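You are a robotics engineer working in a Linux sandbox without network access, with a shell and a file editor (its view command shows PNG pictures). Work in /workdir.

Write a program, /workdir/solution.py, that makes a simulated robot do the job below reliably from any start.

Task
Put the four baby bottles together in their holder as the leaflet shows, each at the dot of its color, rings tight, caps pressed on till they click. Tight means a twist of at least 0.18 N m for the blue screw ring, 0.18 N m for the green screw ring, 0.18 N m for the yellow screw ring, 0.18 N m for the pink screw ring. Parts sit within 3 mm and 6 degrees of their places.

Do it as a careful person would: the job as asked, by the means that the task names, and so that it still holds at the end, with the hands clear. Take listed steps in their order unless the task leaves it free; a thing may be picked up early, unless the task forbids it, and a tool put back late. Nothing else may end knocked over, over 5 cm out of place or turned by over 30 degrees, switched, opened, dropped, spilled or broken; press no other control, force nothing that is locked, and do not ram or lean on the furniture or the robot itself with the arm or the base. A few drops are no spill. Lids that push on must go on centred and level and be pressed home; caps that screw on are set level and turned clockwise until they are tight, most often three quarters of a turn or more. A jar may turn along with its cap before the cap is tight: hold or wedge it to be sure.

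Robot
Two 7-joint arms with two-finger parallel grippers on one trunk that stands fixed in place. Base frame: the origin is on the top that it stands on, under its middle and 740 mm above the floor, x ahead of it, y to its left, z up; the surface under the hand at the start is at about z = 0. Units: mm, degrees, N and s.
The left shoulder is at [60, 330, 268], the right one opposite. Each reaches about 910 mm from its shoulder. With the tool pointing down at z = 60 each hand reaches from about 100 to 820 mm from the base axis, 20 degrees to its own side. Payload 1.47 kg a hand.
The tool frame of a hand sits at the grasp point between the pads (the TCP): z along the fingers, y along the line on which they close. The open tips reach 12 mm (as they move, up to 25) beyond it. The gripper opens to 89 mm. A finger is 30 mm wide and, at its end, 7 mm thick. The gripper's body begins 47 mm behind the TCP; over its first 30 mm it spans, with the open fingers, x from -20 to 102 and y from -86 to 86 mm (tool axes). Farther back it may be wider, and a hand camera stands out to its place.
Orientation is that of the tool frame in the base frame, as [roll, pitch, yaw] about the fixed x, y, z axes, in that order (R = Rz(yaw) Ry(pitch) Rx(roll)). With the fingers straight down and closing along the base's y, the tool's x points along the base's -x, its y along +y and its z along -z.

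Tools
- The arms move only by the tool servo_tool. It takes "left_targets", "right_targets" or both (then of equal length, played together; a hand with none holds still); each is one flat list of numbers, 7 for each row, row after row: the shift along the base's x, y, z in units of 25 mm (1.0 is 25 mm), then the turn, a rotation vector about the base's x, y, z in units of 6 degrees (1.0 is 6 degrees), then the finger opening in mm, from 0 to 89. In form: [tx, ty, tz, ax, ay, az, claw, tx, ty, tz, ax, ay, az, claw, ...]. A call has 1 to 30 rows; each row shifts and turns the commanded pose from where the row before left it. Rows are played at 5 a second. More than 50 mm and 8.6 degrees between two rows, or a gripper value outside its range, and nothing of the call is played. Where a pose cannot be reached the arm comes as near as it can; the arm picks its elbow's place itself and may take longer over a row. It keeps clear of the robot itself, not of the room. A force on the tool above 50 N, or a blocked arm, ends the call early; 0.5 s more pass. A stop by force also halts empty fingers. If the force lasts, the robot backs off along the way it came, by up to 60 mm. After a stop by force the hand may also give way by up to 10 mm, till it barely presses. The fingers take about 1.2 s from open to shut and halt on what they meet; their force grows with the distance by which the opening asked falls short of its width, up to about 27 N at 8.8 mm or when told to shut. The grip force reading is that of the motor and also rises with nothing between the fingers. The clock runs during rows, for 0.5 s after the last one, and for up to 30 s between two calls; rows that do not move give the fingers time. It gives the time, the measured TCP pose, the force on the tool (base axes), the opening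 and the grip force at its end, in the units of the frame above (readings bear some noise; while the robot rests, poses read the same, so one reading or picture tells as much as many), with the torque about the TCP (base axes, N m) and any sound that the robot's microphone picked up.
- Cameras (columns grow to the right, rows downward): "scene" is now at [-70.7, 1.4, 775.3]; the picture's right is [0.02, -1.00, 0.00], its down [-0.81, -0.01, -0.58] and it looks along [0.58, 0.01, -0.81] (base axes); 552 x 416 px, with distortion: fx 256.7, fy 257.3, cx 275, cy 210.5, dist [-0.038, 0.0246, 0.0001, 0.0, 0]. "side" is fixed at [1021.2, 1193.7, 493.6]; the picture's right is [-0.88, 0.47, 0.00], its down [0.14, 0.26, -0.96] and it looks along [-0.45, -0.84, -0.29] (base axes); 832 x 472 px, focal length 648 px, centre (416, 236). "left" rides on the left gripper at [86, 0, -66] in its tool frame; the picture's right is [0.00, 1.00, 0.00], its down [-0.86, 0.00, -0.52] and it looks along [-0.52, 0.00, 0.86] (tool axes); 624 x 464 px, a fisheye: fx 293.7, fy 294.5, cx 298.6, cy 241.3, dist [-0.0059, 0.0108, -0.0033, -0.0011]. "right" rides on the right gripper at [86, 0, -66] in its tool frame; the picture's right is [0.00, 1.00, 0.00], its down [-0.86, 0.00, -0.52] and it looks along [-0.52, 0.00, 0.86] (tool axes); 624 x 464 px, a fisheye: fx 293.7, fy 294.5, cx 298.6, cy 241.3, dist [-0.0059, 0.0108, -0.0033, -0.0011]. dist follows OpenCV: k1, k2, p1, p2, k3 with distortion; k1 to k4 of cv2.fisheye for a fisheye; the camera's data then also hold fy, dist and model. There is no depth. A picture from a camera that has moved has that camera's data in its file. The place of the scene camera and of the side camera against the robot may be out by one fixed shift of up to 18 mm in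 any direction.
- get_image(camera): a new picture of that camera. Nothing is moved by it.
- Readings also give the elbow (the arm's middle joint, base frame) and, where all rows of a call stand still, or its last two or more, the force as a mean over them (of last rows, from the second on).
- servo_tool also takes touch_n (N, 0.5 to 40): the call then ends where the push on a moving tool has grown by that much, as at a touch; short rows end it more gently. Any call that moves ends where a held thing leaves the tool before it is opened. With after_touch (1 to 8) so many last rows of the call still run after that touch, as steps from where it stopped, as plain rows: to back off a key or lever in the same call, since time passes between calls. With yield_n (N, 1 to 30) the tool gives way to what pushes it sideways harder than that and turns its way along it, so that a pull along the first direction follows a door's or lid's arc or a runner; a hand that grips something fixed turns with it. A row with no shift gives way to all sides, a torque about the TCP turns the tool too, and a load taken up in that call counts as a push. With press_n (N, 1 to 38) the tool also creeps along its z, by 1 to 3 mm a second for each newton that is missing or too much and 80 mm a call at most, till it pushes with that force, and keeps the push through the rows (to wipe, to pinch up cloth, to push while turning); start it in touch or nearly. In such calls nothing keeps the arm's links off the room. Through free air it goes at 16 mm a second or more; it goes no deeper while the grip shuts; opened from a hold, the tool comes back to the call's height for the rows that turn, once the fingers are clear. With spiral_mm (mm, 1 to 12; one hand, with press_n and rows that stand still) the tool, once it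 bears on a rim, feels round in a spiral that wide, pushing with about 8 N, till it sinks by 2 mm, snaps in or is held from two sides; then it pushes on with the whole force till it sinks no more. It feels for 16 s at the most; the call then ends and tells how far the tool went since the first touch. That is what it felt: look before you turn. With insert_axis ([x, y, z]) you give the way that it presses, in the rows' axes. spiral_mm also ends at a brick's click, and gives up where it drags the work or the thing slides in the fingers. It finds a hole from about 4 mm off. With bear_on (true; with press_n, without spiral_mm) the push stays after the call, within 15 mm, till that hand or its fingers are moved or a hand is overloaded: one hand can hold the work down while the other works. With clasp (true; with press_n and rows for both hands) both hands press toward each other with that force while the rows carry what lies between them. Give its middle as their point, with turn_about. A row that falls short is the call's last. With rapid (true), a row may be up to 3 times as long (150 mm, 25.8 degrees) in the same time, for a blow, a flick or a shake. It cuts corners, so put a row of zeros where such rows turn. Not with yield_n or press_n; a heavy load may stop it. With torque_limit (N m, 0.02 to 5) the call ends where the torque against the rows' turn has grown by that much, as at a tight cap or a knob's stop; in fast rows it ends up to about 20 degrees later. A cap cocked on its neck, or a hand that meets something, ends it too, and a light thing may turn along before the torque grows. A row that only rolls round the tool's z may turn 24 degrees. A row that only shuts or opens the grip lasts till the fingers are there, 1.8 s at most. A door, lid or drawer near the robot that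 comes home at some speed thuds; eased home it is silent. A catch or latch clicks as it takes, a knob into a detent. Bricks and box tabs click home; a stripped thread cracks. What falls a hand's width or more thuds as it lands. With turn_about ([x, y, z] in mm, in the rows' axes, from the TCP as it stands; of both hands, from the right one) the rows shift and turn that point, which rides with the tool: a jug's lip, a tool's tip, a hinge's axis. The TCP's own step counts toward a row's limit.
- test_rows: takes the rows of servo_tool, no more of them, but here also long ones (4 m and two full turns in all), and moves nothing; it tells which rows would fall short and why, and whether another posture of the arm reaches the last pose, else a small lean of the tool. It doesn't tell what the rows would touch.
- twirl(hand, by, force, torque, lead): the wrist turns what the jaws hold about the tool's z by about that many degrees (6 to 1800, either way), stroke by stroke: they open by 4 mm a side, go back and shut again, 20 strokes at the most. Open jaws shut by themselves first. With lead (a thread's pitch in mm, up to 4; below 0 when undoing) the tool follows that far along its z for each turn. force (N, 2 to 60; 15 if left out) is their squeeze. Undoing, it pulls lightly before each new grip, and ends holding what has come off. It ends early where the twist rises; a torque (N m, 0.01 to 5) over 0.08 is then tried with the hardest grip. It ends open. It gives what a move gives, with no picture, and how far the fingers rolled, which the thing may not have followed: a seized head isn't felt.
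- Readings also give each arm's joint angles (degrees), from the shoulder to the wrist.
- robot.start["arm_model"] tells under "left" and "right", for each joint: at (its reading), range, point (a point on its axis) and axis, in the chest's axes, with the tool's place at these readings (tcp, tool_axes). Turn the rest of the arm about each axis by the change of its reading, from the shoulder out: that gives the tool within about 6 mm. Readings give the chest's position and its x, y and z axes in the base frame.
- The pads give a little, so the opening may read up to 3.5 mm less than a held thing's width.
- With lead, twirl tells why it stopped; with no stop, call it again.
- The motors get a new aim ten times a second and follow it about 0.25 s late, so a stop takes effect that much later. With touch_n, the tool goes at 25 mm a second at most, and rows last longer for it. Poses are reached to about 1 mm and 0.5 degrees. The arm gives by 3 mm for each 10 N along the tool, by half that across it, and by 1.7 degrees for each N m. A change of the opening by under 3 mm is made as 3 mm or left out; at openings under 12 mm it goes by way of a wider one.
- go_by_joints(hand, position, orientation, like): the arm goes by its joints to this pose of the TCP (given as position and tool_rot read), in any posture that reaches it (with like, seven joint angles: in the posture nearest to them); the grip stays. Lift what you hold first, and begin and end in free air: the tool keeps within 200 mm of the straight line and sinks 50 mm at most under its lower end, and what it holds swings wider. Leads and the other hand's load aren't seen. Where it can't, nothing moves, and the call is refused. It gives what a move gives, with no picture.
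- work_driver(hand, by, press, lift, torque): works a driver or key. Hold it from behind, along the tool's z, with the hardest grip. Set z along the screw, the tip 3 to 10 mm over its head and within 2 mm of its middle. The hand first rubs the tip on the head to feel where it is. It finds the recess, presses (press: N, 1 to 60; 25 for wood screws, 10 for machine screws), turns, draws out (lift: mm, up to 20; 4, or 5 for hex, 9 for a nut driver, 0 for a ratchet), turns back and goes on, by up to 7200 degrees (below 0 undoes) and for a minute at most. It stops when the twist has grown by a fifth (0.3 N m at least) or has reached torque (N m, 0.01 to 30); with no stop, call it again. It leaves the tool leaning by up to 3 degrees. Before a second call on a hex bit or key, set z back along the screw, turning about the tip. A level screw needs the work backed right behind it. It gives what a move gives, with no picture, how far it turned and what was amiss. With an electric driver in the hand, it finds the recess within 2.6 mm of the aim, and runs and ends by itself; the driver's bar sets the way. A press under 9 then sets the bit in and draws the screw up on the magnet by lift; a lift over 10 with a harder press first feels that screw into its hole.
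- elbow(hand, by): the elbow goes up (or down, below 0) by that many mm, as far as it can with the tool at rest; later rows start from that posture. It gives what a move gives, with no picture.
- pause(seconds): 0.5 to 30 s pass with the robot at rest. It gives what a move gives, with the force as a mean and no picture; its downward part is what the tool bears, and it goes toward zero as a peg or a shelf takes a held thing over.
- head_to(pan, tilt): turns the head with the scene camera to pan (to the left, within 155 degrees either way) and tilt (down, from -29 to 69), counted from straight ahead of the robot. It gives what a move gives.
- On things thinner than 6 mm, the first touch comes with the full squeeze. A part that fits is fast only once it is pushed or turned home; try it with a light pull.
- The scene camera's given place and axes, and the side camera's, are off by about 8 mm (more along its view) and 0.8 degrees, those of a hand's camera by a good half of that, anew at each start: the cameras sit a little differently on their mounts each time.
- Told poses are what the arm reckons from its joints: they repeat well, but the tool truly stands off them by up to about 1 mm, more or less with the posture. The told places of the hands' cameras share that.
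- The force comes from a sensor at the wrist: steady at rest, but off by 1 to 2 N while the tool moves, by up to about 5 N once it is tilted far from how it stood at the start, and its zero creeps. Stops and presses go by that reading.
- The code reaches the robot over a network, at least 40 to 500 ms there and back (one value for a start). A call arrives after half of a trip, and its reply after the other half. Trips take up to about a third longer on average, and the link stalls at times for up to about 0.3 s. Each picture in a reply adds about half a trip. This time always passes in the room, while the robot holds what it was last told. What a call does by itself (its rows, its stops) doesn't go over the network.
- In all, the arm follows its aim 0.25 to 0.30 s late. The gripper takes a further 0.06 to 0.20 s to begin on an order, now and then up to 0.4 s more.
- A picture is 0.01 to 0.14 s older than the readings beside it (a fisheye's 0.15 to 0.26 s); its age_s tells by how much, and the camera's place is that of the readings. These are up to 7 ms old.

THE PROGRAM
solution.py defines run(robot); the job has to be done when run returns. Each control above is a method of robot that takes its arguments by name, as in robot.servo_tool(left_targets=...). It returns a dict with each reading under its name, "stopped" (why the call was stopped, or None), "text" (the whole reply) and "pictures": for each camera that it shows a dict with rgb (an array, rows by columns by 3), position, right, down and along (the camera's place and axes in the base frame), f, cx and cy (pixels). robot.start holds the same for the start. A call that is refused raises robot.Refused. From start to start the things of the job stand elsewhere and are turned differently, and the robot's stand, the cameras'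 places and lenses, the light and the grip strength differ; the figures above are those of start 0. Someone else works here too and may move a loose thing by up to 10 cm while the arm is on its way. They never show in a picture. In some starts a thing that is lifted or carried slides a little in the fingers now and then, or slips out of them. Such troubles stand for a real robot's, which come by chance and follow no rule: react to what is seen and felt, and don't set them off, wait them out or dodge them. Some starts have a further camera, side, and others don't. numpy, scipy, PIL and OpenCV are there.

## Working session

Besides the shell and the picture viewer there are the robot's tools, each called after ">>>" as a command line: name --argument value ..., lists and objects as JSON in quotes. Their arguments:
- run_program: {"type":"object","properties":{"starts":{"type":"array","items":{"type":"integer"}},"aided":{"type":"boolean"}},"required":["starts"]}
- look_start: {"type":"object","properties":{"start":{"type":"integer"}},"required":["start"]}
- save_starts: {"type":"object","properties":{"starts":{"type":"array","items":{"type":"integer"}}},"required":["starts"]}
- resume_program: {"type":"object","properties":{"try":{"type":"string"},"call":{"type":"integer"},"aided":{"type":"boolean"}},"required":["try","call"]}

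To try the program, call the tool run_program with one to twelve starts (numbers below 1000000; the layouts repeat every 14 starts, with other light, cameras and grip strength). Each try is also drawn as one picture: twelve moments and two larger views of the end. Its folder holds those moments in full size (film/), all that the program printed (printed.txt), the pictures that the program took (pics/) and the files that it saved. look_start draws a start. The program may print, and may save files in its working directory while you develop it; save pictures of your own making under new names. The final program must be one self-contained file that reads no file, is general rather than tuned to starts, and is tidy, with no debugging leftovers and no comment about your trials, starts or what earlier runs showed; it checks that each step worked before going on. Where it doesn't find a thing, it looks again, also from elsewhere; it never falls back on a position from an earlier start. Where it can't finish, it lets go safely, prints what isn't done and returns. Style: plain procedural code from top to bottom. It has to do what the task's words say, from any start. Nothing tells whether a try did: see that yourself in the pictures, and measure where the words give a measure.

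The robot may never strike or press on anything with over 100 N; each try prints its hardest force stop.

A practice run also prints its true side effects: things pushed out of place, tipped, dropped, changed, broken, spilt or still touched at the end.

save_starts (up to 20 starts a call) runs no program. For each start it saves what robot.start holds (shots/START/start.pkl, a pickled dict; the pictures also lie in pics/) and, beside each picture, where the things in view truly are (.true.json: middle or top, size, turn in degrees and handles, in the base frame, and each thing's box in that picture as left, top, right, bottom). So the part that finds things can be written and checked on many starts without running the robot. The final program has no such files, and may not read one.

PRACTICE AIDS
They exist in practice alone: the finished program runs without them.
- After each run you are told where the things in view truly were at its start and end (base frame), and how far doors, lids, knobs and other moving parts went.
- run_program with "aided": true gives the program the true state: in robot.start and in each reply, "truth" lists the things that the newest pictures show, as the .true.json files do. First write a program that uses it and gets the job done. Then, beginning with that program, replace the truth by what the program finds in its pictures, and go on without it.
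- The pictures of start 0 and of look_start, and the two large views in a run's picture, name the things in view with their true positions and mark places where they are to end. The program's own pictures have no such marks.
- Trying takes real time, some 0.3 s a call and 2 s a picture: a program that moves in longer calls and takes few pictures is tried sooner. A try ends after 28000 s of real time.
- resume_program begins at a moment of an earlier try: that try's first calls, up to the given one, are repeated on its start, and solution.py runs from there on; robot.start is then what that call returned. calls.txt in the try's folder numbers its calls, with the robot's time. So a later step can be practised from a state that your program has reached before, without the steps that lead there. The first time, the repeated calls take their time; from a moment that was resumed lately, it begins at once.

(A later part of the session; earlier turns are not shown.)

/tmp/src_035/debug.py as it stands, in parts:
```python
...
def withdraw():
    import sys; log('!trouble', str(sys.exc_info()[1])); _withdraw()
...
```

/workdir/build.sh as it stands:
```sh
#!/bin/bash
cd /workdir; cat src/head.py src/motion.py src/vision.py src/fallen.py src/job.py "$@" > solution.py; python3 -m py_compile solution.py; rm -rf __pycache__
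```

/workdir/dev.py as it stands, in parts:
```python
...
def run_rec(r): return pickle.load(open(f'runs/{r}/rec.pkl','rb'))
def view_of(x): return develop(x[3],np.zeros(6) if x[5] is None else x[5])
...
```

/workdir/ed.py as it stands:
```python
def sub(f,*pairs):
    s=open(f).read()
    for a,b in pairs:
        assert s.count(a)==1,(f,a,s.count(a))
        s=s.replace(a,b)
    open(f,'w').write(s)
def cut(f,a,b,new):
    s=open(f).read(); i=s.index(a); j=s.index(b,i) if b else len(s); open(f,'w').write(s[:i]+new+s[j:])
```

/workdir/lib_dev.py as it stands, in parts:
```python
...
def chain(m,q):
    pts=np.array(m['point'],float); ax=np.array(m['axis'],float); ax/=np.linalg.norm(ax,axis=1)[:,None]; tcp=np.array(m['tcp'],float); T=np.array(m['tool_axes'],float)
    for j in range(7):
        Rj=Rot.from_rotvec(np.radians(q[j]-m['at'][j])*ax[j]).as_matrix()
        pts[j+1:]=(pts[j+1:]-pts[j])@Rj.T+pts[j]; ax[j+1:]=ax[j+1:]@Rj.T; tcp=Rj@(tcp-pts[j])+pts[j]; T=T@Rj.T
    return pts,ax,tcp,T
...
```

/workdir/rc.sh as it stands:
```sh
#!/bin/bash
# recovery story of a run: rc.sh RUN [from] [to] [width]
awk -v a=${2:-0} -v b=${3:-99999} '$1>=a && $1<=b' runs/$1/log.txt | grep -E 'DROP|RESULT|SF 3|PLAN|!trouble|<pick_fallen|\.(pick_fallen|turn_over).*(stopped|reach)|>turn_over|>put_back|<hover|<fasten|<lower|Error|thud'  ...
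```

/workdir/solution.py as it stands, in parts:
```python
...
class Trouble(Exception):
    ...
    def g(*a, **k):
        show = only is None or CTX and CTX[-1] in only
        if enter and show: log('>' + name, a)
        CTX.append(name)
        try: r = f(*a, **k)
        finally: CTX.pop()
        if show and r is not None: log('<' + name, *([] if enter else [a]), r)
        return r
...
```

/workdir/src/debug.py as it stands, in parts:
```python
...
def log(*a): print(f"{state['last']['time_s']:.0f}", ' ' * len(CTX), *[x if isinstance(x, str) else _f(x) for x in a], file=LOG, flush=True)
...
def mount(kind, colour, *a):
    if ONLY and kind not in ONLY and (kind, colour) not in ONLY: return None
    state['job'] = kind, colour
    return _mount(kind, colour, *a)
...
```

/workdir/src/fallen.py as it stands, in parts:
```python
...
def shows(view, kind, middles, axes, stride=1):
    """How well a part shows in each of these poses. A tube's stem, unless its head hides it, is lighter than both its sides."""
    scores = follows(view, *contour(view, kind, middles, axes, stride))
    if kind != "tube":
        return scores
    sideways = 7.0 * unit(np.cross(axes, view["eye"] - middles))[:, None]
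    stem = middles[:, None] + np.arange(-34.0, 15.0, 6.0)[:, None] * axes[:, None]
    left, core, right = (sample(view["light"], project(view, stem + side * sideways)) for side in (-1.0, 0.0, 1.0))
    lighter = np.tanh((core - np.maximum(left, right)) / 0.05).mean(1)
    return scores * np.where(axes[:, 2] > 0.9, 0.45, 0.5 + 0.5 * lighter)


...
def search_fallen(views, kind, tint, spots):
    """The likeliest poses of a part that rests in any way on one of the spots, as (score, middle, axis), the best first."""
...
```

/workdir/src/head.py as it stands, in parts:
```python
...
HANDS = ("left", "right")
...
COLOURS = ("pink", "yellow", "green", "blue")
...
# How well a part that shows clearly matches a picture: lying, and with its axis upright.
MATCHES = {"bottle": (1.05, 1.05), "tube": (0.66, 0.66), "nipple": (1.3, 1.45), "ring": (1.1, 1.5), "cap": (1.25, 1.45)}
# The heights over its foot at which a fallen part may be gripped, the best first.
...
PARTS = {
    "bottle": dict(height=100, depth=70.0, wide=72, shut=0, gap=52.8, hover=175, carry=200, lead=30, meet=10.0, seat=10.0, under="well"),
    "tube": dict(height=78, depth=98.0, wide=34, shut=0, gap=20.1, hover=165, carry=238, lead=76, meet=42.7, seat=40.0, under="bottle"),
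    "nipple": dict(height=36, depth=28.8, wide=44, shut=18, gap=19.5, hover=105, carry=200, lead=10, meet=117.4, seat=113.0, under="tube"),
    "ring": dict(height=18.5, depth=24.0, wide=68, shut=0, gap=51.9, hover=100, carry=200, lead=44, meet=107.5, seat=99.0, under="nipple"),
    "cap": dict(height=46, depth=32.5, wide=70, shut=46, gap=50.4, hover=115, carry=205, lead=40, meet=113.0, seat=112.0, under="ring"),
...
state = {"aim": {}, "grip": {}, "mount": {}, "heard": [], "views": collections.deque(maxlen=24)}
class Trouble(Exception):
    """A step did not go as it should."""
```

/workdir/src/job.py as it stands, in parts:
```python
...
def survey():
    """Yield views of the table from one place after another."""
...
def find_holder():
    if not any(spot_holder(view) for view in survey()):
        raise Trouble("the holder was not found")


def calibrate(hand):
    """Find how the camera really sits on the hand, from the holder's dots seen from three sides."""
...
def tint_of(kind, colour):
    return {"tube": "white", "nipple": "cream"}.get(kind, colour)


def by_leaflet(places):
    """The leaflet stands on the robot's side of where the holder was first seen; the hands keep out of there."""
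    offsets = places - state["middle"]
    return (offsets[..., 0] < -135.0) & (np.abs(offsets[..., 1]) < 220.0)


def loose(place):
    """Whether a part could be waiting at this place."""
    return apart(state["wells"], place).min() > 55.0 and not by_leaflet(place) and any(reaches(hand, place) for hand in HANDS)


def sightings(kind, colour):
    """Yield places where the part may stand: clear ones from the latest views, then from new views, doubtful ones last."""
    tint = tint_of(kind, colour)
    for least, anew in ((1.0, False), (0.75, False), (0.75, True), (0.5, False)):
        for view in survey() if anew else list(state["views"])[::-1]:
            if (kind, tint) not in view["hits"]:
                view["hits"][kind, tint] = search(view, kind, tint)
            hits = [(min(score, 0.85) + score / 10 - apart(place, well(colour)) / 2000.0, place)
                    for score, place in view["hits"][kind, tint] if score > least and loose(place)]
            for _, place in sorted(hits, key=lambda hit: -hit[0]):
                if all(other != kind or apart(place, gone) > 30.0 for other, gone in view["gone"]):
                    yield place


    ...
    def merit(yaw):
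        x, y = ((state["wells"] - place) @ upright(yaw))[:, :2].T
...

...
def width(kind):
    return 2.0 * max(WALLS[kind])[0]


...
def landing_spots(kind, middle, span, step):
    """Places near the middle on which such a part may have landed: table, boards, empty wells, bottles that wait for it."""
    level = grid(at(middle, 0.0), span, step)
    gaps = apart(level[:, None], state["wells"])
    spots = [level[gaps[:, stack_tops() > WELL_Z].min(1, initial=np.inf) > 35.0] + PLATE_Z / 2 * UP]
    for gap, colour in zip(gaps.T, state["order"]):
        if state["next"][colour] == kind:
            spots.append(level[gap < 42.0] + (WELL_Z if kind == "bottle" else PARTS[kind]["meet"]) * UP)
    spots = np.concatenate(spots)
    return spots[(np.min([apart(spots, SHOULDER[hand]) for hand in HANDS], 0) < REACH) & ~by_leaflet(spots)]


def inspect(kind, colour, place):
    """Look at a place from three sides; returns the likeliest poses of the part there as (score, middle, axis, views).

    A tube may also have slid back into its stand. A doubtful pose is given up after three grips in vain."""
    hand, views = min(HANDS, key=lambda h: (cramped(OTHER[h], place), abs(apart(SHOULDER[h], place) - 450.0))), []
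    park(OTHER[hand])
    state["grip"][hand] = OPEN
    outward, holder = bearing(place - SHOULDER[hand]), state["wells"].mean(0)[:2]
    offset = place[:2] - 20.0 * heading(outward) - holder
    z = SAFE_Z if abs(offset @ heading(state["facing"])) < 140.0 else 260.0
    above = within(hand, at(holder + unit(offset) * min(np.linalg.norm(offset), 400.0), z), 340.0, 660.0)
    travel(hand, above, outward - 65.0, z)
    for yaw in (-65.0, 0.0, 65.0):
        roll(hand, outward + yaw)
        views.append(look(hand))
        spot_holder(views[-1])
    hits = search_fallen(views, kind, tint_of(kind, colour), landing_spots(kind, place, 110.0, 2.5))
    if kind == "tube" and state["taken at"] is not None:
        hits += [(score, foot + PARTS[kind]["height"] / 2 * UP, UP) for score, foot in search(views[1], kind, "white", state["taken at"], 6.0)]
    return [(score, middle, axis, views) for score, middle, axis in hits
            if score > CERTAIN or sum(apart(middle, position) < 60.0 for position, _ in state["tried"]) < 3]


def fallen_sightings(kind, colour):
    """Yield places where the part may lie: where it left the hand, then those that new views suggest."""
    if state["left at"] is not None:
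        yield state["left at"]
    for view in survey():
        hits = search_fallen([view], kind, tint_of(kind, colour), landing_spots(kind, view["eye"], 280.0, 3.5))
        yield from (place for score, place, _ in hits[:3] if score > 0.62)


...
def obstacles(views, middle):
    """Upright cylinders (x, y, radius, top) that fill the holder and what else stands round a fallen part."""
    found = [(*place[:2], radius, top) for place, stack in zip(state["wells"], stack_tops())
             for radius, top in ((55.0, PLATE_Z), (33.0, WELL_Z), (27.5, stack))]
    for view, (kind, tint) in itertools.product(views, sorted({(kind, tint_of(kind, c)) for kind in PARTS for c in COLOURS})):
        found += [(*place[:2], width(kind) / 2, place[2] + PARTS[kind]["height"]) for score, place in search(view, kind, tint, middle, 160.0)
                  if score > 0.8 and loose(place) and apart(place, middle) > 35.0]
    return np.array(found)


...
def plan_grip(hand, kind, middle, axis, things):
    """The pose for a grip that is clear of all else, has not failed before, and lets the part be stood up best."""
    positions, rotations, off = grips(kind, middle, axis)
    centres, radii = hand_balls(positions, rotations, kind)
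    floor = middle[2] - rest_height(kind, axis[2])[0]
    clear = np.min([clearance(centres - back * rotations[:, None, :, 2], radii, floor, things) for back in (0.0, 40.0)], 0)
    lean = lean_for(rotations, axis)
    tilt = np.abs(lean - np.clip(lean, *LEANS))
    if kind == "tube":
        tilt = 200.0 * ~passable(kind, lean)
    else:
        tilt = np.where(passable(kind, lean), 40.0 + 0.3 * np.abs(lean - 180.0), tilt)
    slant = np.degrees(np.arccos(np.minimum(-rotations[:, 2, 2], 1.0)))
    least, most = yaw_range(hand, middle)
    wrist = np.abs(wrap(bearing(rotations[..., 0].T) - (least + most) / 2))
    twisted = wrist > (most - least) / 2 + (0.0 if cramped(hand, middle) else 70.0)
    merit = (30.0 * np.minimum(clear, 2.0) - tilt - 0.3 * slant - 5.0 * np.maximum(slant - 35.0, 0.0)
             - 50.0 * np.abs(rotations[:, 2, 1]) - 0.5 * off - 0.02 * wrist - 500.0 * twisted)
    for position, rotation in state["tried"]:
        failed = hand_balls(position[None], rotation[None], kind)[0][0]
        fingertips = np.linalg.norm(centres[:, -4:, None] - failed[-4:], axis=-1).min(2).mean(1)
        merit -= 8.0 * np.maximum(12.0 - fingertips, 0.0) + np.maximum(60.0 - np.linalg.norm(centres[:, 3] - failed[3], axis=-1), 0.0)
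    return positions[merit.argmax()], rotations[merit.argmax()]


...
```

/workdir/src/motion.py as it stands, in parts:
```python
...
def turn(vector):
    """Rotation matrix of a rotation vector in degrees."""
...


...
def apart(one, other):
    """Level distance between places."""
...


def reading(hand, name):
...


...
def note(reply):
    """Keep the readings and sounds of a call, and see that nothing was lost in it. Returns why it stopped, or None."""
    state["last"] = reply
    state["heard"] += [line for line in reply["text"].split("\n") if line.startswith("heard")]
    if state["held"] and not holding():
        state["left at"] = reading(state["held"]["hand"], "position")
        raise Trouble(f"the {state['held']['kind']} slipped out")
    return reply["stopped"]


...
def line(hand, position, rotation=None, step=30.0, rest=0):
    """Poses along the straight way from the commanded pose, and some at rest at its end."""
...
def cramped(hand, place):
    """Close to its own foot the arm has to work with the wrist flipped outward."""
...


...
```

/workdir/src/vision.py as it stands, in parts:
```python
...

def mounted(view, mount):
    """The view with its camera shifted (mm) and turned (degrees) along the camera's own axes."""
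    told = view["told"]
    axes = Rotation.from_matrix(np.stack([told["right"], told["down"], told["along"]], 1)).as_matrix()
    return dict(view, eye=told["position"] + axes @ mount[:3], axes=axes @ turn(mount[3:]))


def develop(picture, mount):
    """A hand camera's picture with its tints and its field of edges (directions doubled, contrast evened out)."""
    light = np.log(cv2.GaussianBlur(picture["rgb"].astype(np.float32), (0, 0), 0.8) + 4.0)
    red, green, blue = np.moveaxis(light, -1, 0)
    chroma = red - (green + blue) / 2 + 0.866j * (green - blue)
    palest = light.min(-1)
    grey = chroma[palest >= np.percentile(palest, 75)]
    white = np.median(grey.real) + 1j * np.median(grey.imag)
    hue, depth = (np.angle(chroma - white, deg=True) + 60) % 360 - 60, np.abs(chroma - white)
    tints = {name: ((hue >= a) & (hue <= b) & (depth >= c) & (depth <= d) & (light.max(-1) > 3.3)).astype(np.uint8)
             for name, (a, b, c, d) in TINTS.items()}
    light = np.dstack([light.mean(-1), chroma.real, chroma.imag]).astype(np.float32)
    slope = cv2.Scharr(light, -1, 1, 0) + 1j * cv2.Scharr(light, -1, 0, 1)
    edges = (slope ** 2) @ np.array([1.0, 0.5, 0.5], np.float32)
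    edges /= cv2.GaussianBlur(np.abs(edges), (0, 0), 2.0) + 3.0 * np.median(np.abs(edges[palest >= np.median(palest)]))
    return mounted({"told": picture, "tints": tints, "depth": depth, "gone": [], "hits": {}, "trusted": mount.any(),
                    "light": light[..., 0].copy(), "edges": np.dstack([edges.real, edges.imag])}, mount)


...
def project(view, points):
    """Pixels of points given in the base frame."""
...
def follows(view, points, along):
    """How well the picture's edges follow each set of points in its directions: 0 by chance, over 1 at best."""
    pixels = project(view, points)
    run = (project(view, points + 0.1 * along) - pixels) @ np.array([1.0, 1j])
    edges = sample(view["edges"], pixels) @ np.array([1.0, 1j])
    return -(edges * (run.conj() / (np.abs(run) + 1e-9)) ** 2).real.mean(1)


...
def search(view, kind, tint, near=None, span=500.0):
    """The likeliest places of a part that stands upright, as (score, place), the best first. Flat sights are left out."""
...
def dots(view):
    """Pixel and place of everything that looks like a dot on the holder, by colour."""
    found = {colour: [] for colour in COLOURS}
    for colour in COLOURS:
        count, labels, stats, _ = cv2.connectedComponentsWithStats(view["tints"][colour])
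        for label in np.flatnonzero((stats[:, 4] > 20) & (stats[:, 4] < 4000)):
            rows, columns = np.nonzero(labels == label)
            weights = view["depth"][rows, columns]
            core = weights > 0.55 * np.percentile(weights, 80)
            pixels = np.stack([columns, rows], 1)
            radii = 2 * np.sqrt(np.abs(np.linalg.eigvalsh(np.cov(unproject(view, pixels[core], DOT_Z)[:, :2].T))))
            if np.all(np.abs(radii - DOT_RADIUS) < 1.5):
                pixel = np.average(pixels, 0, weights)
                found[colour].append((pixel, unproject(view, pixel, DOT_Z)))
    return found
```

View /workdir/v/a.png

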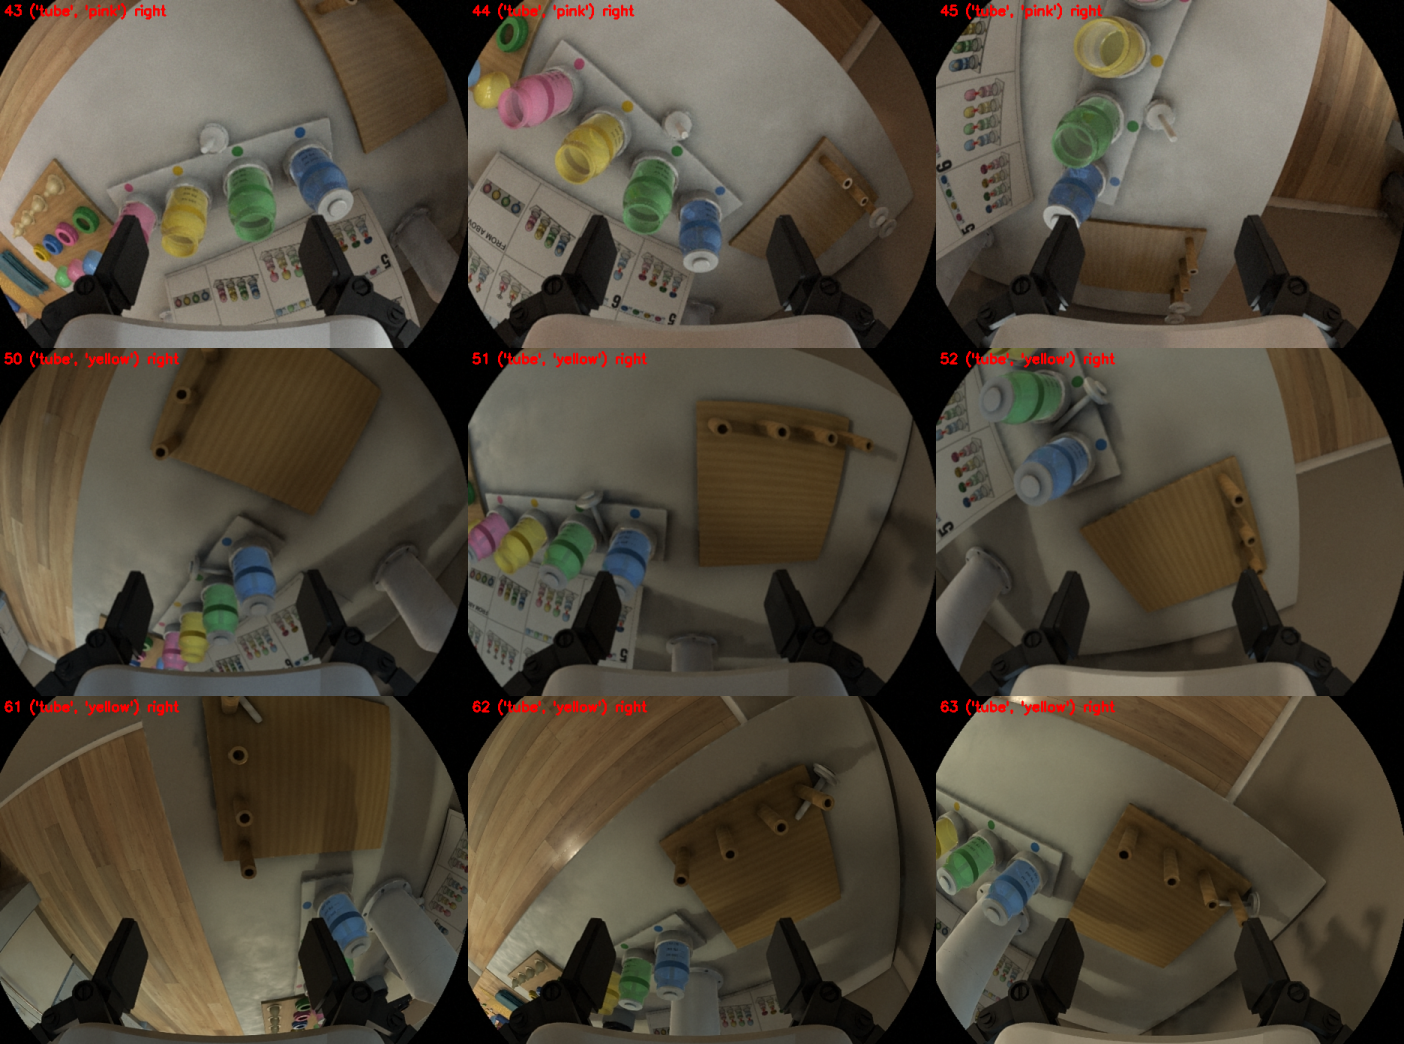

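```bash
cd /workdir && grep -h -B2 "leant" runs/041_start19[1589]/log.txt runs/047_start305/log.txt | grep -v "^--\|look\|REFUSED" | cut -c1-140 | head -24; python3 -c "
import cv2,numpy as np
a=cv2.imread('runs/047_start307/film/06_541s.png'); print(a.shape)
import glob
b=cv2.imread('start0/pics/000_side.png'); print(b.shape)
h=460; f=lambda im: cv2.resize(im,(int(im.shape[1]*h/im.shape[0]),h))
cv2.imwrite('v/a.png',np.hstack([f(a),f(b)]))"
```

```text
212   >hover (right tube blue [27.4,-538.9,13.0] 0.00)
218    >change_posture (right [0.0,-40.0,0.0,143.0,0.0,77.0,50.0] [-60.0,-15.0,49.0,118.0,-168.0,-72.0,-146.0] 200.00)
225     .joints the right wrist leant on something, up to 204 N
166   >hover (right tube blue [17.0,-198.4,13.0] 0.00)
169    >change_posture (right [0.0,-40.0,0.0,143.0,0.0,77.0,50.0] [-60.0,-15.0,49.0,118.0,-168.0,-72.0,-146.0] 200.00)
179     .joints the right upper arm leant on something, up to 37 N
181   >hover (right tube blue [541.5,-300.8,13.0] 0.00)
181    >change_posture (right [-60.0,-15.0,49.0,118.0,-168.0,-72.0,-146.0] [0.0,-40.0,0.0,143.0,0.0,77.0,50.0] 200.00)
181      .joints the right upper arm leant on something, up to 28 N
46   >hover (left bottle blue [414.3,722.0,10.0] 0.00)
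48     .joints the right upper arm leant on something, up to 7 N
210   >hover (right tube blue [10.9,-171.0,13.0] 0.00)
214    >change_posture (right [0.0,-40.0,0.0,143.0,0.0,77.0,50.0] [-60.0,-15.0,49.0,118.0,-168.0,-72.0,-146.0] 200.00)
226     .joints the left upper arm leant on something, up to 10 N
230     .swing [-2.7,-178.4,207.4] [179.5,-0.1,8.6] F [1.9,-1.3,3.2] Mz 0.00 g 36.50 0.10 stopped in row 3 (right hand): the held thing left
230     !trouble the right hand did not get to [  -9. -174.  165.]: stopped in row 3 (right hand): the held thing left the tool; the command
232   >change_posture (right [-60.0,-15.0,49.0,118.0,-168.0,-72.0,-146.0] [0.0,-40.0,0.0,143.0,0.0,77.0,50.0] 260.00)
236     .joints the right forearm leant on something, up to 56 N
259   >hover (right tube blue [9.1,-448.6,13.0] 40.00)
259    >change_posture (right [0.0,-40.0,0.0,143.0,0.0,77.0,50.0] [-60.0,-15.0,49.0,118.0,-168.0,-72.0,-146.0] 200.00)
268     .joints the right wrist leant on something, up to 110 N
1202     PLAN [376.6,-173.6,27.7] z [7.0,-4.2,-5.8] x [7.1,5.1,4.9] needed 120.00 clear -14.59 n 6
1218     .pick_fallen [398.1,-184.6,200.4] [-180.0,-0.2,88.3] F [-0.3,-1.0,1.2] Mz -0.01 g 25.20 0.10  
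1227      .sink [355.5,-147.8,143.1] [133.5,-31.0,34.2] F [-0.2,0.2,1.4] Mz 0.03 g 25.20 0.00 stopped in row 19 (right hand): the arm was bl
(400, 640, 3)
(472, 832, 3)
```

View /workdir/v/a.png

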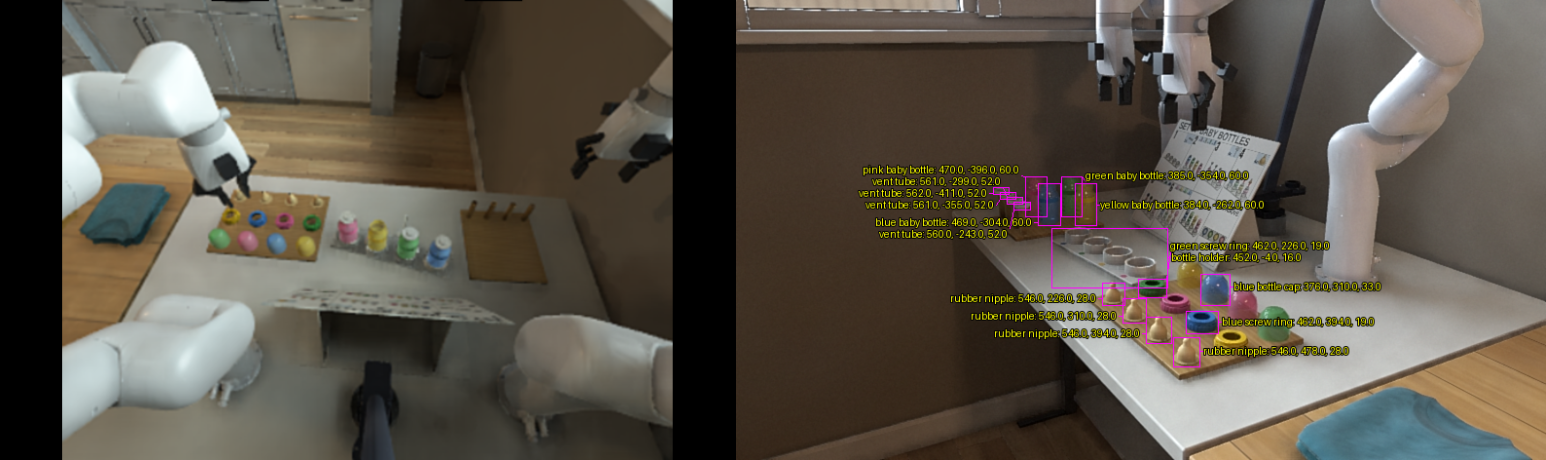

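```bash
cd /workdir && cat dev.py; for r in runs/04[27]_*; do awk -v r=$r '/>mount/{n=0} $2=="look"{n++} $2==">hover"{k=n; h=$0} $2=="<hover"&&k>=8{print r, k, h}' $r/log.txt; done | cut -c1-140; cat > /tmp/rv.py <<'E'
from dev import *
import re,glob,time
for run in ('047_start305','047_start307','047_start308','047_start299'):
    rec=pickle.load(open(f'runs/{run}/rec.pkl','rb')); L=open(f'runs/{run}/log.txt').read().split('\n'); last=0; n=0
    for l in L:
        w=l.split()
        if len(w)>2 and w[1]=='look': last=int(w[2])
        if ' SF 3 tube' in l and (float(w[4])>0.75 or 't16' in w[6]) and n<7:
            n+=1
            m=np.array(eval(w[5])); vs=[develop(rec[i][3],rec[i][5]) for i in range(last-2,last+1)]
            out=[]
            for kind,tint in sorted({(k,tint_of(k,c)) for k in PARTS for c in COLOURS}):
                hs=[(s,apart(p,m)) for v in vs for s,p in search(v,kind,tint,m,45.0) if s>0.5]
                if hs: out.append(f'{kind}/{tint[0]} {max(hs)[0]:.2f} d{max(hs)[1]:.0f}')
            print(run[-3:],w[4],w[5],w[6],'TRUE' if 'true ((' in l else 'false',out,flush=True)
E
./py /tmp/rv.py
```

```text
from data import *
for f in ('head','motion','vision','fallen','job'): exec(open(f'src/{f}.py').read())
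np.set_printoptions(precision=2,suppress=True,linewidth=200)
def rec(path):
    T,r=pickle.load(open(path,'rb')); return things(T),r
def calib(pics,verbose=True):
    vs=[develop(p,np.zeros(6)) for p in pics]; ob=[dots(v) for v in vs]
    P=np.array([np.median([d[1] for o in ob for d in o[c]],0) for c in COLOURS])
    obs=[(v,i,d[0]) for v,o in zip(vs,ob) for i,c in enumerate(COLOURS) for d in o[c] if np.linalg.norm(d[1]-P[i])<15]
    def row(p): return at(p[6:8],DOT_Z)+np.outer(DOT_PITCH*np.array([1.5,.5,-.5,-1.5]),at(heading(p[8]),0))
    def res(p): return np.r_[np.concatenate([project(mounted(v,p[:6]),row(p)[i])-px for v,i,px in obs]),p[:6]*0.15/np.array([4,4,4,.5,.5,.5])]
    r=least_squares(res,np.r_[np.zeros(6),P.mean(0)[:2],bearing(P[0]-P[3])])
    if verbose: print('cal',r.x,len(obs),'rms',r.fun[:-6].std().round(2))
    return r.x[:6],r.x[6:]
def overlay(v,kind,p,lean=np.eye(3),size=360,draw=True):
    pts,_=outlines(v,kind,p[None],48); px=project(v,pts[0]); c=(px.max(0)+px.min(0))/2; s=size/(np.ptp(px,axis=0).max()*1.25)
    M=np.array([[s,0,size/2-s*c[0]],[0,s,size/2-s*c[1]]]); im=cv2.warpAffine(v['told']['rgb'],M,(size,size),flags=cv2.INTER_CUBIC)
    im=np.clip(im*(235./max(60,np.percentile(im,99))),0,255).astype(np.uint8)[...,::-1].copy()
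    if draw:
        for q in px: cv2.circle(im,tuple(np.round((M@[*q,1])*8).astype(int).tolist()),8,(0,0,255),-1,cv2.LINE_AA,3)
    return im
def montage(ims,cols,out='a'):
    while len(ims)%cols: ims.append(np.zeros_like(ims[0]))
    cv2.imwrite(f'v/{out}.png',np.vstack([np.hstack(ims[i:i+cols]) for i in range(0,len(ims),cols)]))
def run_rec(r): return pickle.load(open(f'runs/{r}/rec.pkl','rb'))
def view_of(x): return develop(x[3],np.zeros(6) if x[5] is None else x[5])
def fit3(v,kind,p):
    p=fit_height(v,kind,p,p[2]+np.arange(-8,9,2.))[0]
    r=minimize(lambda q:-match(v,kind,q[None])[0],p,method='Nelder-Mead',options={'initial_simplex':p+np.vstack([np.zeros(3),np.eye(3)*.7]),'xatol':.02,'fatol':1e-4})
    return r.x,-r.fun
SKIN['well']=(30,22)
def overlay2(v,kind,m,a,size=200,text=''):
    px=project(v,contour(v,kind,m[None],a[None])[0][0]); c=(px.max(0)+px.min(0))/2; s=size/(np.ptp(px,axis=0).max()*1.4)
    M=np.array([[s,0,size/2-s*c[0]],[0,s,size/2-s*c[1]]]); im=cv2.warpAffine(v['told']['rgb'],M,(size,size),flags=cv2.INTER_CUBIC)
    im=np.clip(im*(235./max(60,np.percentile(im,99))),0,255).astype(np.uint8)[...,::-1].copy()
    for q in px: cv2.circle(im,tuple(np.round((M@[*q,1])*8).astype(int).tolist()),6,(0,0,255),-1,cv2.LINE_AA,3)
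    cv2.putText(im,text,(2,12),0,0.4,(255,0,0),1); return im
runs/042_start299 11 98   >hover (right bottle blue [223.4,-555.8,10.0] 0.00)
runs/042_start307 9 252    >hover (right bottle yellow [508.6,-39.6,49.5] 0.00)
runs/047_start198 35 703    >hover (right ring blue [513.5,-32.9,10.8] 40.00)
runs/047_start198 10 953    >hover (right cap blue [508.9,-28.5,23.6] 40.00)
runs/047_start211 10 741    >hover (right ring blue [522.6,-17.4,10.7] 40.00)
runs/047_start211 10 1006    >hover (right cap blue [522.4,-17.8,24.6] 40.00)
runs/047_start299 12 104   >hover (right bottle blue [222.7,-555.4,10.0] 0.00)
runs/047_start299 10 2812    >hover (right ring blue [307.0,-254.6,11.2] 40.00)
runs/047_start299 13 3214    >hover (right cap blue [310.2,-256.2,24.1] 40.00)
runs/047_start302 10 752    >hover (right ring blue [544.4,-37.4,11.7] 40.00)
runs/047_start302 14 1049    >hover (right cap blue [540.3,-41.5,24.6] 40.00)
runs/047_start305 14 1346    >hover (right ring blue [515.4,-132.4,10.7] 40.00)
runs/047_start305 10 1615    >hover (right cap blue [503.3,-106.7,23.6] 40.00)
runs/047_start307 8 194    >hover (right bottle yellow [363.6,-267.6,59.0] 40.00)
runs/047_start307 17 376    >hover (right tube pink [539.1,-358.9,51.0] 40.00)
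305 1.56 [457.1,-223.8,16.2] t83 TRUE []
305 1.47 [504.4,-72.9,11.7] t76 TRUE []
305 1.00 [547.0,375.6,43.5] t175 false ['nipple/c 2.00 d3']
305 0.82 [547.7,374.2,47.0] t172 false ['nipple/c 2.04 d4']
305 0.80 [548.7,372.7,45.0] t170 false ['nipple/c 1.96 d6']
305 0.76 [511.9,382.4,15.2] t72 false ['bottle/y 0.50 d48', 'cap/y 0.82 d45', 'nipple/c 1.73 d35']
305 0.93 [548.5,124.9,43.5] t176 false ['nipple/c 1.80 d2']
307 0.66 [464.1,-51.5,40.5] t167 TRUE []
307 1.10 [539.1,-358.9,51.0] t6 TRUE ['tube/w 1.61 d4']
307 0.70 [463.4,-50.6,39.0] t168 TRUE []
307 0.70 [463.4,-52.0,38.5] t166 TRUE []
308 1.09 [493.6,-314.2,49.5] t179 TRUE []
299 1.51 [281.6,-330.1,14.6] t77 TRUE []
299 1.40 [305.3,-296.9,13.2] t76 TRUE ['tube/w 0.59 d46']
299 0.76 [161.8,-31.5,15.2] t83 false ['cap/g 0.54 d41', 'cap/y 1.42 d34', 'ring/y 0.74 d36']
299 0.79 [262.0,-31.3,14.2] t81 false ['cap/g 0.62 d45', 'nipple/c 1.80 d36']
299 0.83 [261.8,-30.9,13.7] t80 false ['cap/g 0.58 d44', 'nipple/c 1.74 d36']
299 0.86 [262.0,-31.4,13.7] t80 false ['cap/g 0.66 d46', 'nipple/c 1.82 d36']
299 0.88 [262.7,-31.7,13.7] t80 false ['cap/g 0.60 d44', 'nipple/c 1.74 d36']
```

```bash
cd /workdir && for r in runs/03[5-9]_* runs/04*_*; do [ -f $r/log.txt ] && awk -v r=${r#runs/} '$2=="PLAN"{p=$5; for(i=1;i<=NF;i++) if($i=="clear") c=$(i+1); w=1} w&&$2=="<pick_fallen"{print r,c,p,"ok"; w=0} w&&$2=="!trouble"{print r,c,p,"fail"; w=0}' $r/log.txt; done | awk '$2<0.5' | sort -k2 -n | awk '{print $1,$2,$3,$4}' | column -c 200
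```

```text
bash: column: command not found
```

```bash
cd /workdir && for r in runs/03[0-9]_* runs/04*_*; do [ -f $r/log.txt ] && awk -v r=${r#runs/} '$2==">mount"{k=$3} $2=="PLAN"{p=$5; for(i=1;i<=NF;i++) if($i=="clear") c=$(i+1); w=1} w&&$2=="<pick_fallen"{print r,c,k,"ok"; w=0} w&&$2=="!trouble"{print r,c,k,"fail"; w=0}' $r/log.txt; done | awk '$2<0.5' | sort -k2 -n | sed 's/_start/_/' | paste - - - - 
```

```text
047_305 -14.59 (tube fail	047_305 -12.73 (tube fail	047_305 -12.01 (tube fail	047_305 -8.11 (tube fail
047_305 -6.51 (tube fail	047_299 -5.30 (tube fail	047_299 -4.44 (tube fail	047_305 -4.15 (tube fail
047_299 -3.70 (tube fail	047_299 -3.16 (tube fail	047_299 -2.92 (tube fail	035_175 -2.54 (nipple fail
047_198 -2.39 (ring ok	035_175 -2.21 (nipple fail	035_175 -1.94 (nipple fail	047_299 -1.75 (tube fail
036_181 -1.73 (nipple fail	047_300 0.38 (tube ok	036_181 0.40 (nipple fail	
```

```bash
cd /workdir && cp -r src /tmp/src_047 && python3 - <<'E'
from ed import *
sub('src/head.py',('"tube": (0.66, 0.66)','"tube": (0.72, 0.56)'))
sub('src/fallen.py',('np.where(axes[:, 2] > 0.9, 0.45,','np.where(axes[:, 2] > 0.9, 0.38,'))
sub('src/job.py',
('''def by_leaflet(places):
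    """The leaflet stands on the robot's side of where the holder was first seen; the hands keep out of there."""
    offsets = places - state["middle"]
    return (offsets[..., 0] < -135.0) & (np.abs(offsets[..., 1]) < 220.0)
''','''def off_limits(places):
    """Where the hands keep out: at the leaflet, which stands on the robot's side of the holder, and back toward the wall."""
    offsets = places - state["middle"]
    return (offsets[..., 0] < np.where(np.abs(offsets[..., 1]) < 220.0, -135.0, -185.0)) | (places[..., 0] < 80.0)
'''),
('and not by_leaflet(place) and','and not off_limits(place) and'),
('& ~by_leaflet(spots)]','& ~off_limits(spots)]'),
('''    """Yield places where the part may stand: clear ones from the latest views, then from new views, doubtful ones last."""
''','''    """Yield places where the part may stand: clear ones from the latest views, then from new views, doubtful ones last.

    An arm changes its posture only for a clear one."""
'''),
('''                    for score, place in view["hits"][kind, tint] if score > least and loose(place)]
''','''                    for score, place in view["hits"][kind, tint]
                    if score > least and loose(place) and (score > 0.75 or not any(cramped(hand, place) for hand in HANDS))]
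'''),
('''def inspect(kind, colour, place):
    """Look at a place from three sides; returns the likeliest poses of the part there as (score, middle, axis, views).

    A tube may also have slid back into its stand. A doubtful pose is given up after three grips in vain."""
''','''def standing_parts(views, middle, least):
    """Kind and foot of the parts that show upright round this place."""
    return [(kind, place) for view, (kind, tint) in itertools.product(views, sorted({(k, tint_of(k, c)) for k in PARTS for c in COLOURS}))
            for score, place in search(view, kind, tint, middle, 160.0) if score > least and loose(place)]


def likely_poses(views, kind, colour, middle, span, step):
    """Poses of a fallen part round this place. A tube has no colour, so what looks like one at another part counts for less."""
    hits = search_fallen(views, kind, tint_of(kind, colour), landing_spots(kind, middle, span, step))
    if kind == "tube":
        hits = [(score * (0.65 if any(other != kind and apart(foot, place) < 40.0 for other, foot in standing_parts(views, place, 1.2))
                          else 1.0), place, axis) for score, place, axis in hits[:6]]
    return sorted(hits, key=lambda hit: -hit[0])


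def inspect(kind, colour, place):
    """Look at a place from three sides; returns the likeliest poses of the part there as (score, middle, axis, views).

    A tube may also have slid back into its stand. A doubtful pose is given up after three grips in vain."""
'''),
('''    hits = search_fallen(views, kind, tint_of(kind, colour), landing_spots(kind, place, 110.0, 2.5))
''','''    state["views"].extend(views)
    hits = likely_poses(views, kind, colour, place, 110.0, 2.5)
'''),
('''    """Yield places where the part may lie: where it left the hand, then those that new views suggest."""
    if state["left at"] is not None:
        yield state["left at"]
    for view in survey():
        hits = search_fallen([view], kind, tint_of(kind, colour), landing_spots(kind, view["eye"], 280.0, 3.5))
        yield from (place for score, place, _ in hits[:3] if score > 0.62)
''','''    """Yield places where the part may lie: where it left the hand, those farther off in the views of there, then in new views."""
    if state["left at"] is not None:
        yield state["left at"]
    for view in itertools.chain(list(state["views"])[-3:], survey()):
        yield from (place for score, place, _ in likely_poses([view], kind, colour, view["eye"], 280.0, 3.5)[:3] if score > 0.62)
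'''),
('''    for view, (kind, tint) in itertools.product(views, sorted({(kind, tint_of(kind, c)) for kind in PARTS for c in COLOURS})):
        found += [(*place[:2], width(kind) / 2, place[2] + PARTS[kind]["height"]) for score, place in search(view, kind, tint, middle, 160.0)
                  if score > 0.8 and loose(place) and apart(place, middle) > 35.0]
    return np.array(found)
''','''    return np.array(found + [(*foot[:2], width(kind) / 2, foot[2] + PARTS[kind]["height"])
                             for kind, foot in standing_parts(views, middle, 0.8) if apart(foot, middle) > 35.0])
'''),
('''    return positions[merit.argmax()], rotations[merit.argmax()]
''','''    if clear[merit.argmax()] < -5.0:
        raise Trouble(f"there is no room to grip the fallen {kind}")
    return positions[merit.argmax()], rotations[merit.argmax()]
'''),
)
E
cat > /tmp/rv2.py <<'E'
from dev import *
import time
for run,ids,ne in (('047_start305',(50,51,52),None),('047_start299',(61,62,63),None),('047_start307',(43,44,45),None),('047_start305',(54,55,56),None)):
    rec=run_rec(run); vs=[view_of(rec[i]) for i in ids]; x=rec[ids[0]]
    state.update(wells=x[6],order=COLOURS,next=dict.fromkeys(COLOURS,'nipple')); state['middle']=state['wells'].mean(0)
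    print(run,[(t['centre'],t.get('tilt')) for i in ids for t in rec[i][9] if 'tube' in t['name'] and t['centre'][2]<50][:1])
    for views,span,step in [([v],280.,3.5) for v in vs]+[(vs,110.,2.5)]:
        t=time.process_time(); h=likely_poses(views,'tube','pink',views[0]['eye'] if len(views)==1 else x[4][0]+[20,0,0],span,step)
        print('  ',len(views),*[f'{s:.2f} {m.round()} t{np.degrees(np.arccos(a[2])):.0f}' for s,m,a in h[:3]],f'cpu {time.process_time()-t:.0f}',flush=True)
E
./py /tmp/rv2.py
```

```text
047_start305 [([415.0, -177.0, 17.0], 85)]
   1 0.80 [ 425. -173.   18.] t86 0.74 [ 424. -174.   18.] t81 0.74 [ 507. -346.   17.] t74 cpu 9
   1 1.35 [ 416. -178.   17.] t84 1.24 [ 417. -174.   13.] t76 0.90 [ 409. -187.   29.] t108 cpu 9
   1 1.22 [ 417. -177.   13.] t79 0.92 [ 698. -315.   14.] t73 0.88 [ 406. -183.   28.] t102 cpu 9
   3 0.51 [ 428. -248.   13.] t79 0.51 [ 509. -347.   17.] t78 0.50 [ 392. -269.   12.] t76 cpu 20
047_start299 [([295.0, -677.0, 17.0], 85)]
   1 1.00 [ 430. -664.   36.] t106 1.00 [ 495. -634.   14.] t80 0.96 [ 457. -637.   15.] t76 cpu 9
   1 0.95 [ 419. -612.   21.] t74 0.66 [ 418. -598.   29.] t107 0.66 [ 203. -428.   18.] t87 cpu 8
   1 1.12 [ 445. -575.   24.] t89 0.84 [ 224. -504.   24.] t92 0.73 [ 423. -528.   25.] t100 cpu 10
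   3 0.48 [ 445. -578.   19.] t89 0.45 [ 445. -574.   30.] t88 0.40 [ 423. -542.   17.] t72 cpu 19
047_start307 [([465.0, -48.0, 40.0], 168)]
   1 1.44 [463. -49.  39.] t168 0.70 [ 444. -249.   31.] t114 0.59 [323. -33.  12.] t77 cpu 10
   1 0.71 [468. -55.  38.] t172 0.68 [ 707. -174.   21.] t79 0.66 [ 707. -174.   22.] t91 cpu 12
   1 0.95 [ 304. -240.   18.] t67 0.77 [ 672. -136.   37.] t118 0.72 [ 656. -142.   28.] t92 cpu 8
   3 0.75 [464. -51.  44.] t168 0.41 [428. -98.  15.] t72 0.34 [ 412. -174.   17.] t68 cpu 22
047_start305 [([415.0, -177.0, 17.0], 85)]
   1 0.97 [415.  77.  26.] t102 0.97 [416.  76.  25.] t100 0.89 [308. 184.  38.] t169 cpu 11
   1 0.88 [417.  79.  24.] t97 0.88 [417.  78.  24.] t97 0.76 [630. 527.  16.] t84 cpu 12
   1 1.04 [547. 376.  45.] t176 0.87 [418. 379.  16.] t83 0.76 [503. 384.  14.] t80 cpu 11
   3 0.71 [547. 376.  46.] t176 0.54 [547. 211.  46.] t179 0.50 [548. 293.  44.] t176 cpu 27
```

```bash
cd /workdir && python3 - <<'E'
from ed import *
cut('src/job.py','def likely_poses(','def inspect(','''def likely_poses(views, kind, colour, middle, span, step):
    """Poses of a fallen part round this place. A tube has no colour, so what looks like one at another part counts for less."""
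    poses = []
    for score, place, axis in search_fallen(views, kind, tint_of(kind, colour), landing_spots(kind, middle, span, step))[:6]:
        gaps = [apart(foot, place) for other, foot in standing_parts(views, place, 1.2) if other != kind] if kind == "tube" else []
        poses.append((score * np.interp(min(gaps, default=np.inf), (0.0, 60.0), (0.3, 1.0)), place, axis))
    return sorted(poses, key=lambda item: -item[0])


''')
E
./build.sh; python3 - <<'E'
import ast,re,collections
s=open('/workdir/solution.py').read(); t=ast.parse(s)
names=collections.Counter(n.id for n in ast.walk(t) if isinstance(n,ast.Name) and isinstance(n.ctx,ast.Load))
for n in t.body:
    for x in ([n.name] if isinstance(n,(ast.FunctionDef,ast.ClassDef)) else [y.id for y in n.targets] if isinstance(n,ast.Assign) else []):
        if not names[x]: print('unused',x)
for f in t.body:
    if isinstance(f,ast.FunctionDef):
        st={n.id for n in ast.walk(f) if isinstance(n,ast.Name) and isinstance(n.ctx,ast.Store)}|{a.arg for a in f.args.args}
        ld={n.id for n in ast.walk(f) if isinstance(n,ast.Name) and isinstance(n.ctx,ast.Load)}
        if st-ld-{'_'}: print(f.name,st-ld-{'_'})
        top={g.name for g in t.body if isinstance(g,ast.FunctionDef)}
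        if st&top: print('shadows',f.name,st&top)
print(len(s.split('\n')),max(map(len,s.split('\n'))))
E
awk '$2>=296 && $2<=303' runs/047_start307/calls.txt; awk '$2>=545 && $2<=553' runs/047_start305/calls.txt
```

```text
shadows note {'line'}
shadows mounted {'mount'}
shadows develop {'mount'}
shadows follows {'run'}
dots {'count'}
1428 145
190 298.1 s pause
191 299.4 s servo_tool
192 300.9 s go_by_joints
193 300.9 s get_image
194 302.4 s servo_tool
270 545.9 s servo_tool
271 548.6 s pause
272 550.2 s servo_tool
273 552.2 s go_by_joints
274 552.5 s get_image
```

```bash
cd /workdir && python3 - <<'E'
from ed import *
sub('src/motion.py',('''[line for line in reply["text"].split("\\n") if line.startswith("heard")]''','''[text for text in reply["text"].split("\\n") if text.startswith("heard")]'''))
sub('src/vision.py',
('def mounted(view, mount):','def mounted(view, offset):'),
('axes @ mount[:3], axes=axes @ turn(mount[3:]))','axes @ offset[:3], axes=axes @ turn(offset[3:]))'),
('def develop(picture, mount):','def develop(picture, offset):'),
('"trusted": mount.any(),','"trusted": offset.any(),'),
('edges.imag])}, mount)','edges.imag])}, offset)'),
('    run = (project(view, points + 0.1 * along)','    way = (project(view, points + 0.1 * along)'),
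('(run.conj() / (np.abs(run) + 1e-9))','(way.conj() / (np.abs(way) + 1e-9))'),
('count, labels, stats, _ =','_, labels, stats, _ ='))
E
cat > /tmp/sq.py <<'E'

def assemble():
    global bring
    left=reading('right','position'); real=bring; first=[1]
    def bring(*a):
        if first: first.pop(); state['left at']=left
        return real(*a)
    withdraw(); find_holder()
    for hand in HANDS[::-1]: calibrate(hand)
    state['next']=dict(pink='tube',yellow='tube',green='tube',blue='nipple')
    log('RESULT', str(mount('tube','pink')))
E
./build.sh src/debug.py /tmp/sq.py
```

```text
(no output)
```

>>> resume_program --try "047_start307" --call 190 --aided true

```text
start 307: the program ran to its end; ended at 737 s after 150 calls; force stops 0; side effects: none; picture: runs/048_start307/film.png
truly, at the start (base frame, mm): bottle holder middle [403.0, -16.0, 16.0], turned 78.0 degrees; blue baby bottle middle [450.0, -308.0, 60.0], turned 92.0 degrees; vent tube middle [546.0, -413.0, 52.0], turned 92.0 degrees; rubber nipple middle [546.0, 226.0, 28.0], turned 90.0 degrees; green baby bottle middle [368.0, -359.0, 60.0], turned 92.0 degrees; vent tube middle [544.0, -357.0, 52.0], turned 92.0 degrees; rubber nipple middle [546.0, 310.0, 28.0], turned 90.0 degrees; yellow baby bottle middle [365.0, -267.0, 60.0], turned 92.0 degrees; vent tube middle [542.0, -301.0, 52.0], turned 92.0 degrees; rubber nipple middle [546.0, 394.0, 28.0], turned 90.0 degrees; pink baby bottle middle [453.0, -400.0, 60.0], turned 92.0 degrees; vent tube middle [540.0, -245.0, 52.0], turned 92.0 degrees; rubber nipple middle [546.0, 478.0, 28.0], turned 90.0 degrees; blue screw ring middle [462.0, 394.0, 19.0], turned 90.0 degrees; blue bottle cap middle [376.0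, 310.0, 33.0], turned 90.0 degrees; green screw ring middle [462.0, 226.0, 19.0], turned 90.0 degrees
truly, at the end (base frame, mm): bottle holder middle [402.0, -16.0, 16.0], turned 78.0 degrees; blue baby bottle middle [369.0, -139.0, 60.0], turned 79.0 degrees; vent tube middle [545.0, -413.0, 52.0], turned 92.0 degrees; rubber nipple middle [546.0, 226.0, 28.0], turned 90.0 degrees; green baby bottle middle [387.0, -56.0, 60.0], turned 79.0 degrees; vent tube middle [423.0, 110.0, 79.0], turned 81.0 degrees; rubber nipple middle [546.0, 310.0, 28.0], turned 90.0 degrees; yellow baby bottle middle [405.0, 26.0, 60.0], turned 33.0 degrees; vent tube middle [368.0, -139.0, 79.0], turned 80.0 degrees; rubber nipple middle [546.0, 394.0, 28.0], turned 90.0 degrees; pink baby bottle middle [423.0, 110.0, 60.0], turned 77.0 degrees; vent tube middle [465.0, -48.0, 40.0], turned 6.0 degrees; rubber nipple middle [546.0, 478.0, 28.0], turned 90.0 degrees; blue screw ring middle [462.0, 394.0, 19.0], turned 90.0 degrees; blue bottle cap middle [376.0, 310.0, 33.0], turned 90.0 degrees; green screw ring middle [462.0, 226.0, 19.0], turned 90.0 degrees
not done: the pink bottle, from its tube on
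not done: the yellow bottle, from its tube on
not done: the green bottle, from its tube on
not done: the blue bottle, from its nipple on
```

```bash
cd /workdir; ./rc.sh 048_start307 0 9999 150 | head -30; cat runs/048_start307/printed.txt | head -8
```

```text
352 SF 3 tube 0.36 [429,-98,19] t86 0.35 [421,-147,22] t95 true ()
390 SF 3 tube 0.37 [460,-263,14] t74 0.35 [499,-252,17] t86 true ()
424 SF 3 tube 0.64 [413,225,18] t86 0.62 [510,227,19] t87 true ()
462 SF 3 tube 0.60 [375,-256,13] t79 0.54 [375,-180,12] t78 true ()
494 SF 3 tube 0.48 [698,-242,25] t85 0.34 [686,-159,37] t119 true ()
517 SF 3 tube 0.56 [376,-181,12] t78 0.52 [387,-57,74] t3 true ()
555 SF 3 tube 0.49 [463,-39,42] t179 0.37 [415,-0,55] t85 true (([465,-48,40] 168))
588 SF 3 tube 0.37 [376,-266,19] t83 0.36 [412,-265,19] t79 true ()
628 SF 3 tube 0.61 [512,219,15] t84 0.59 [415,218,17] t87 true ()
670 SF 3 tube 1.03 [539,-356,51] t5 0.90 [545,-414,51] t2 true (([543,-357,52] 0))
693 <hover [542,-357,13]
713 <lower -0.20
734 <fasten True
734 RESULT None
not done: the pink bottle, from its tube on
not done: the yellow bottle, from its tube on
not done: the green bottle, from its tube on
not done: the blue bottle, from its nipple on
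```

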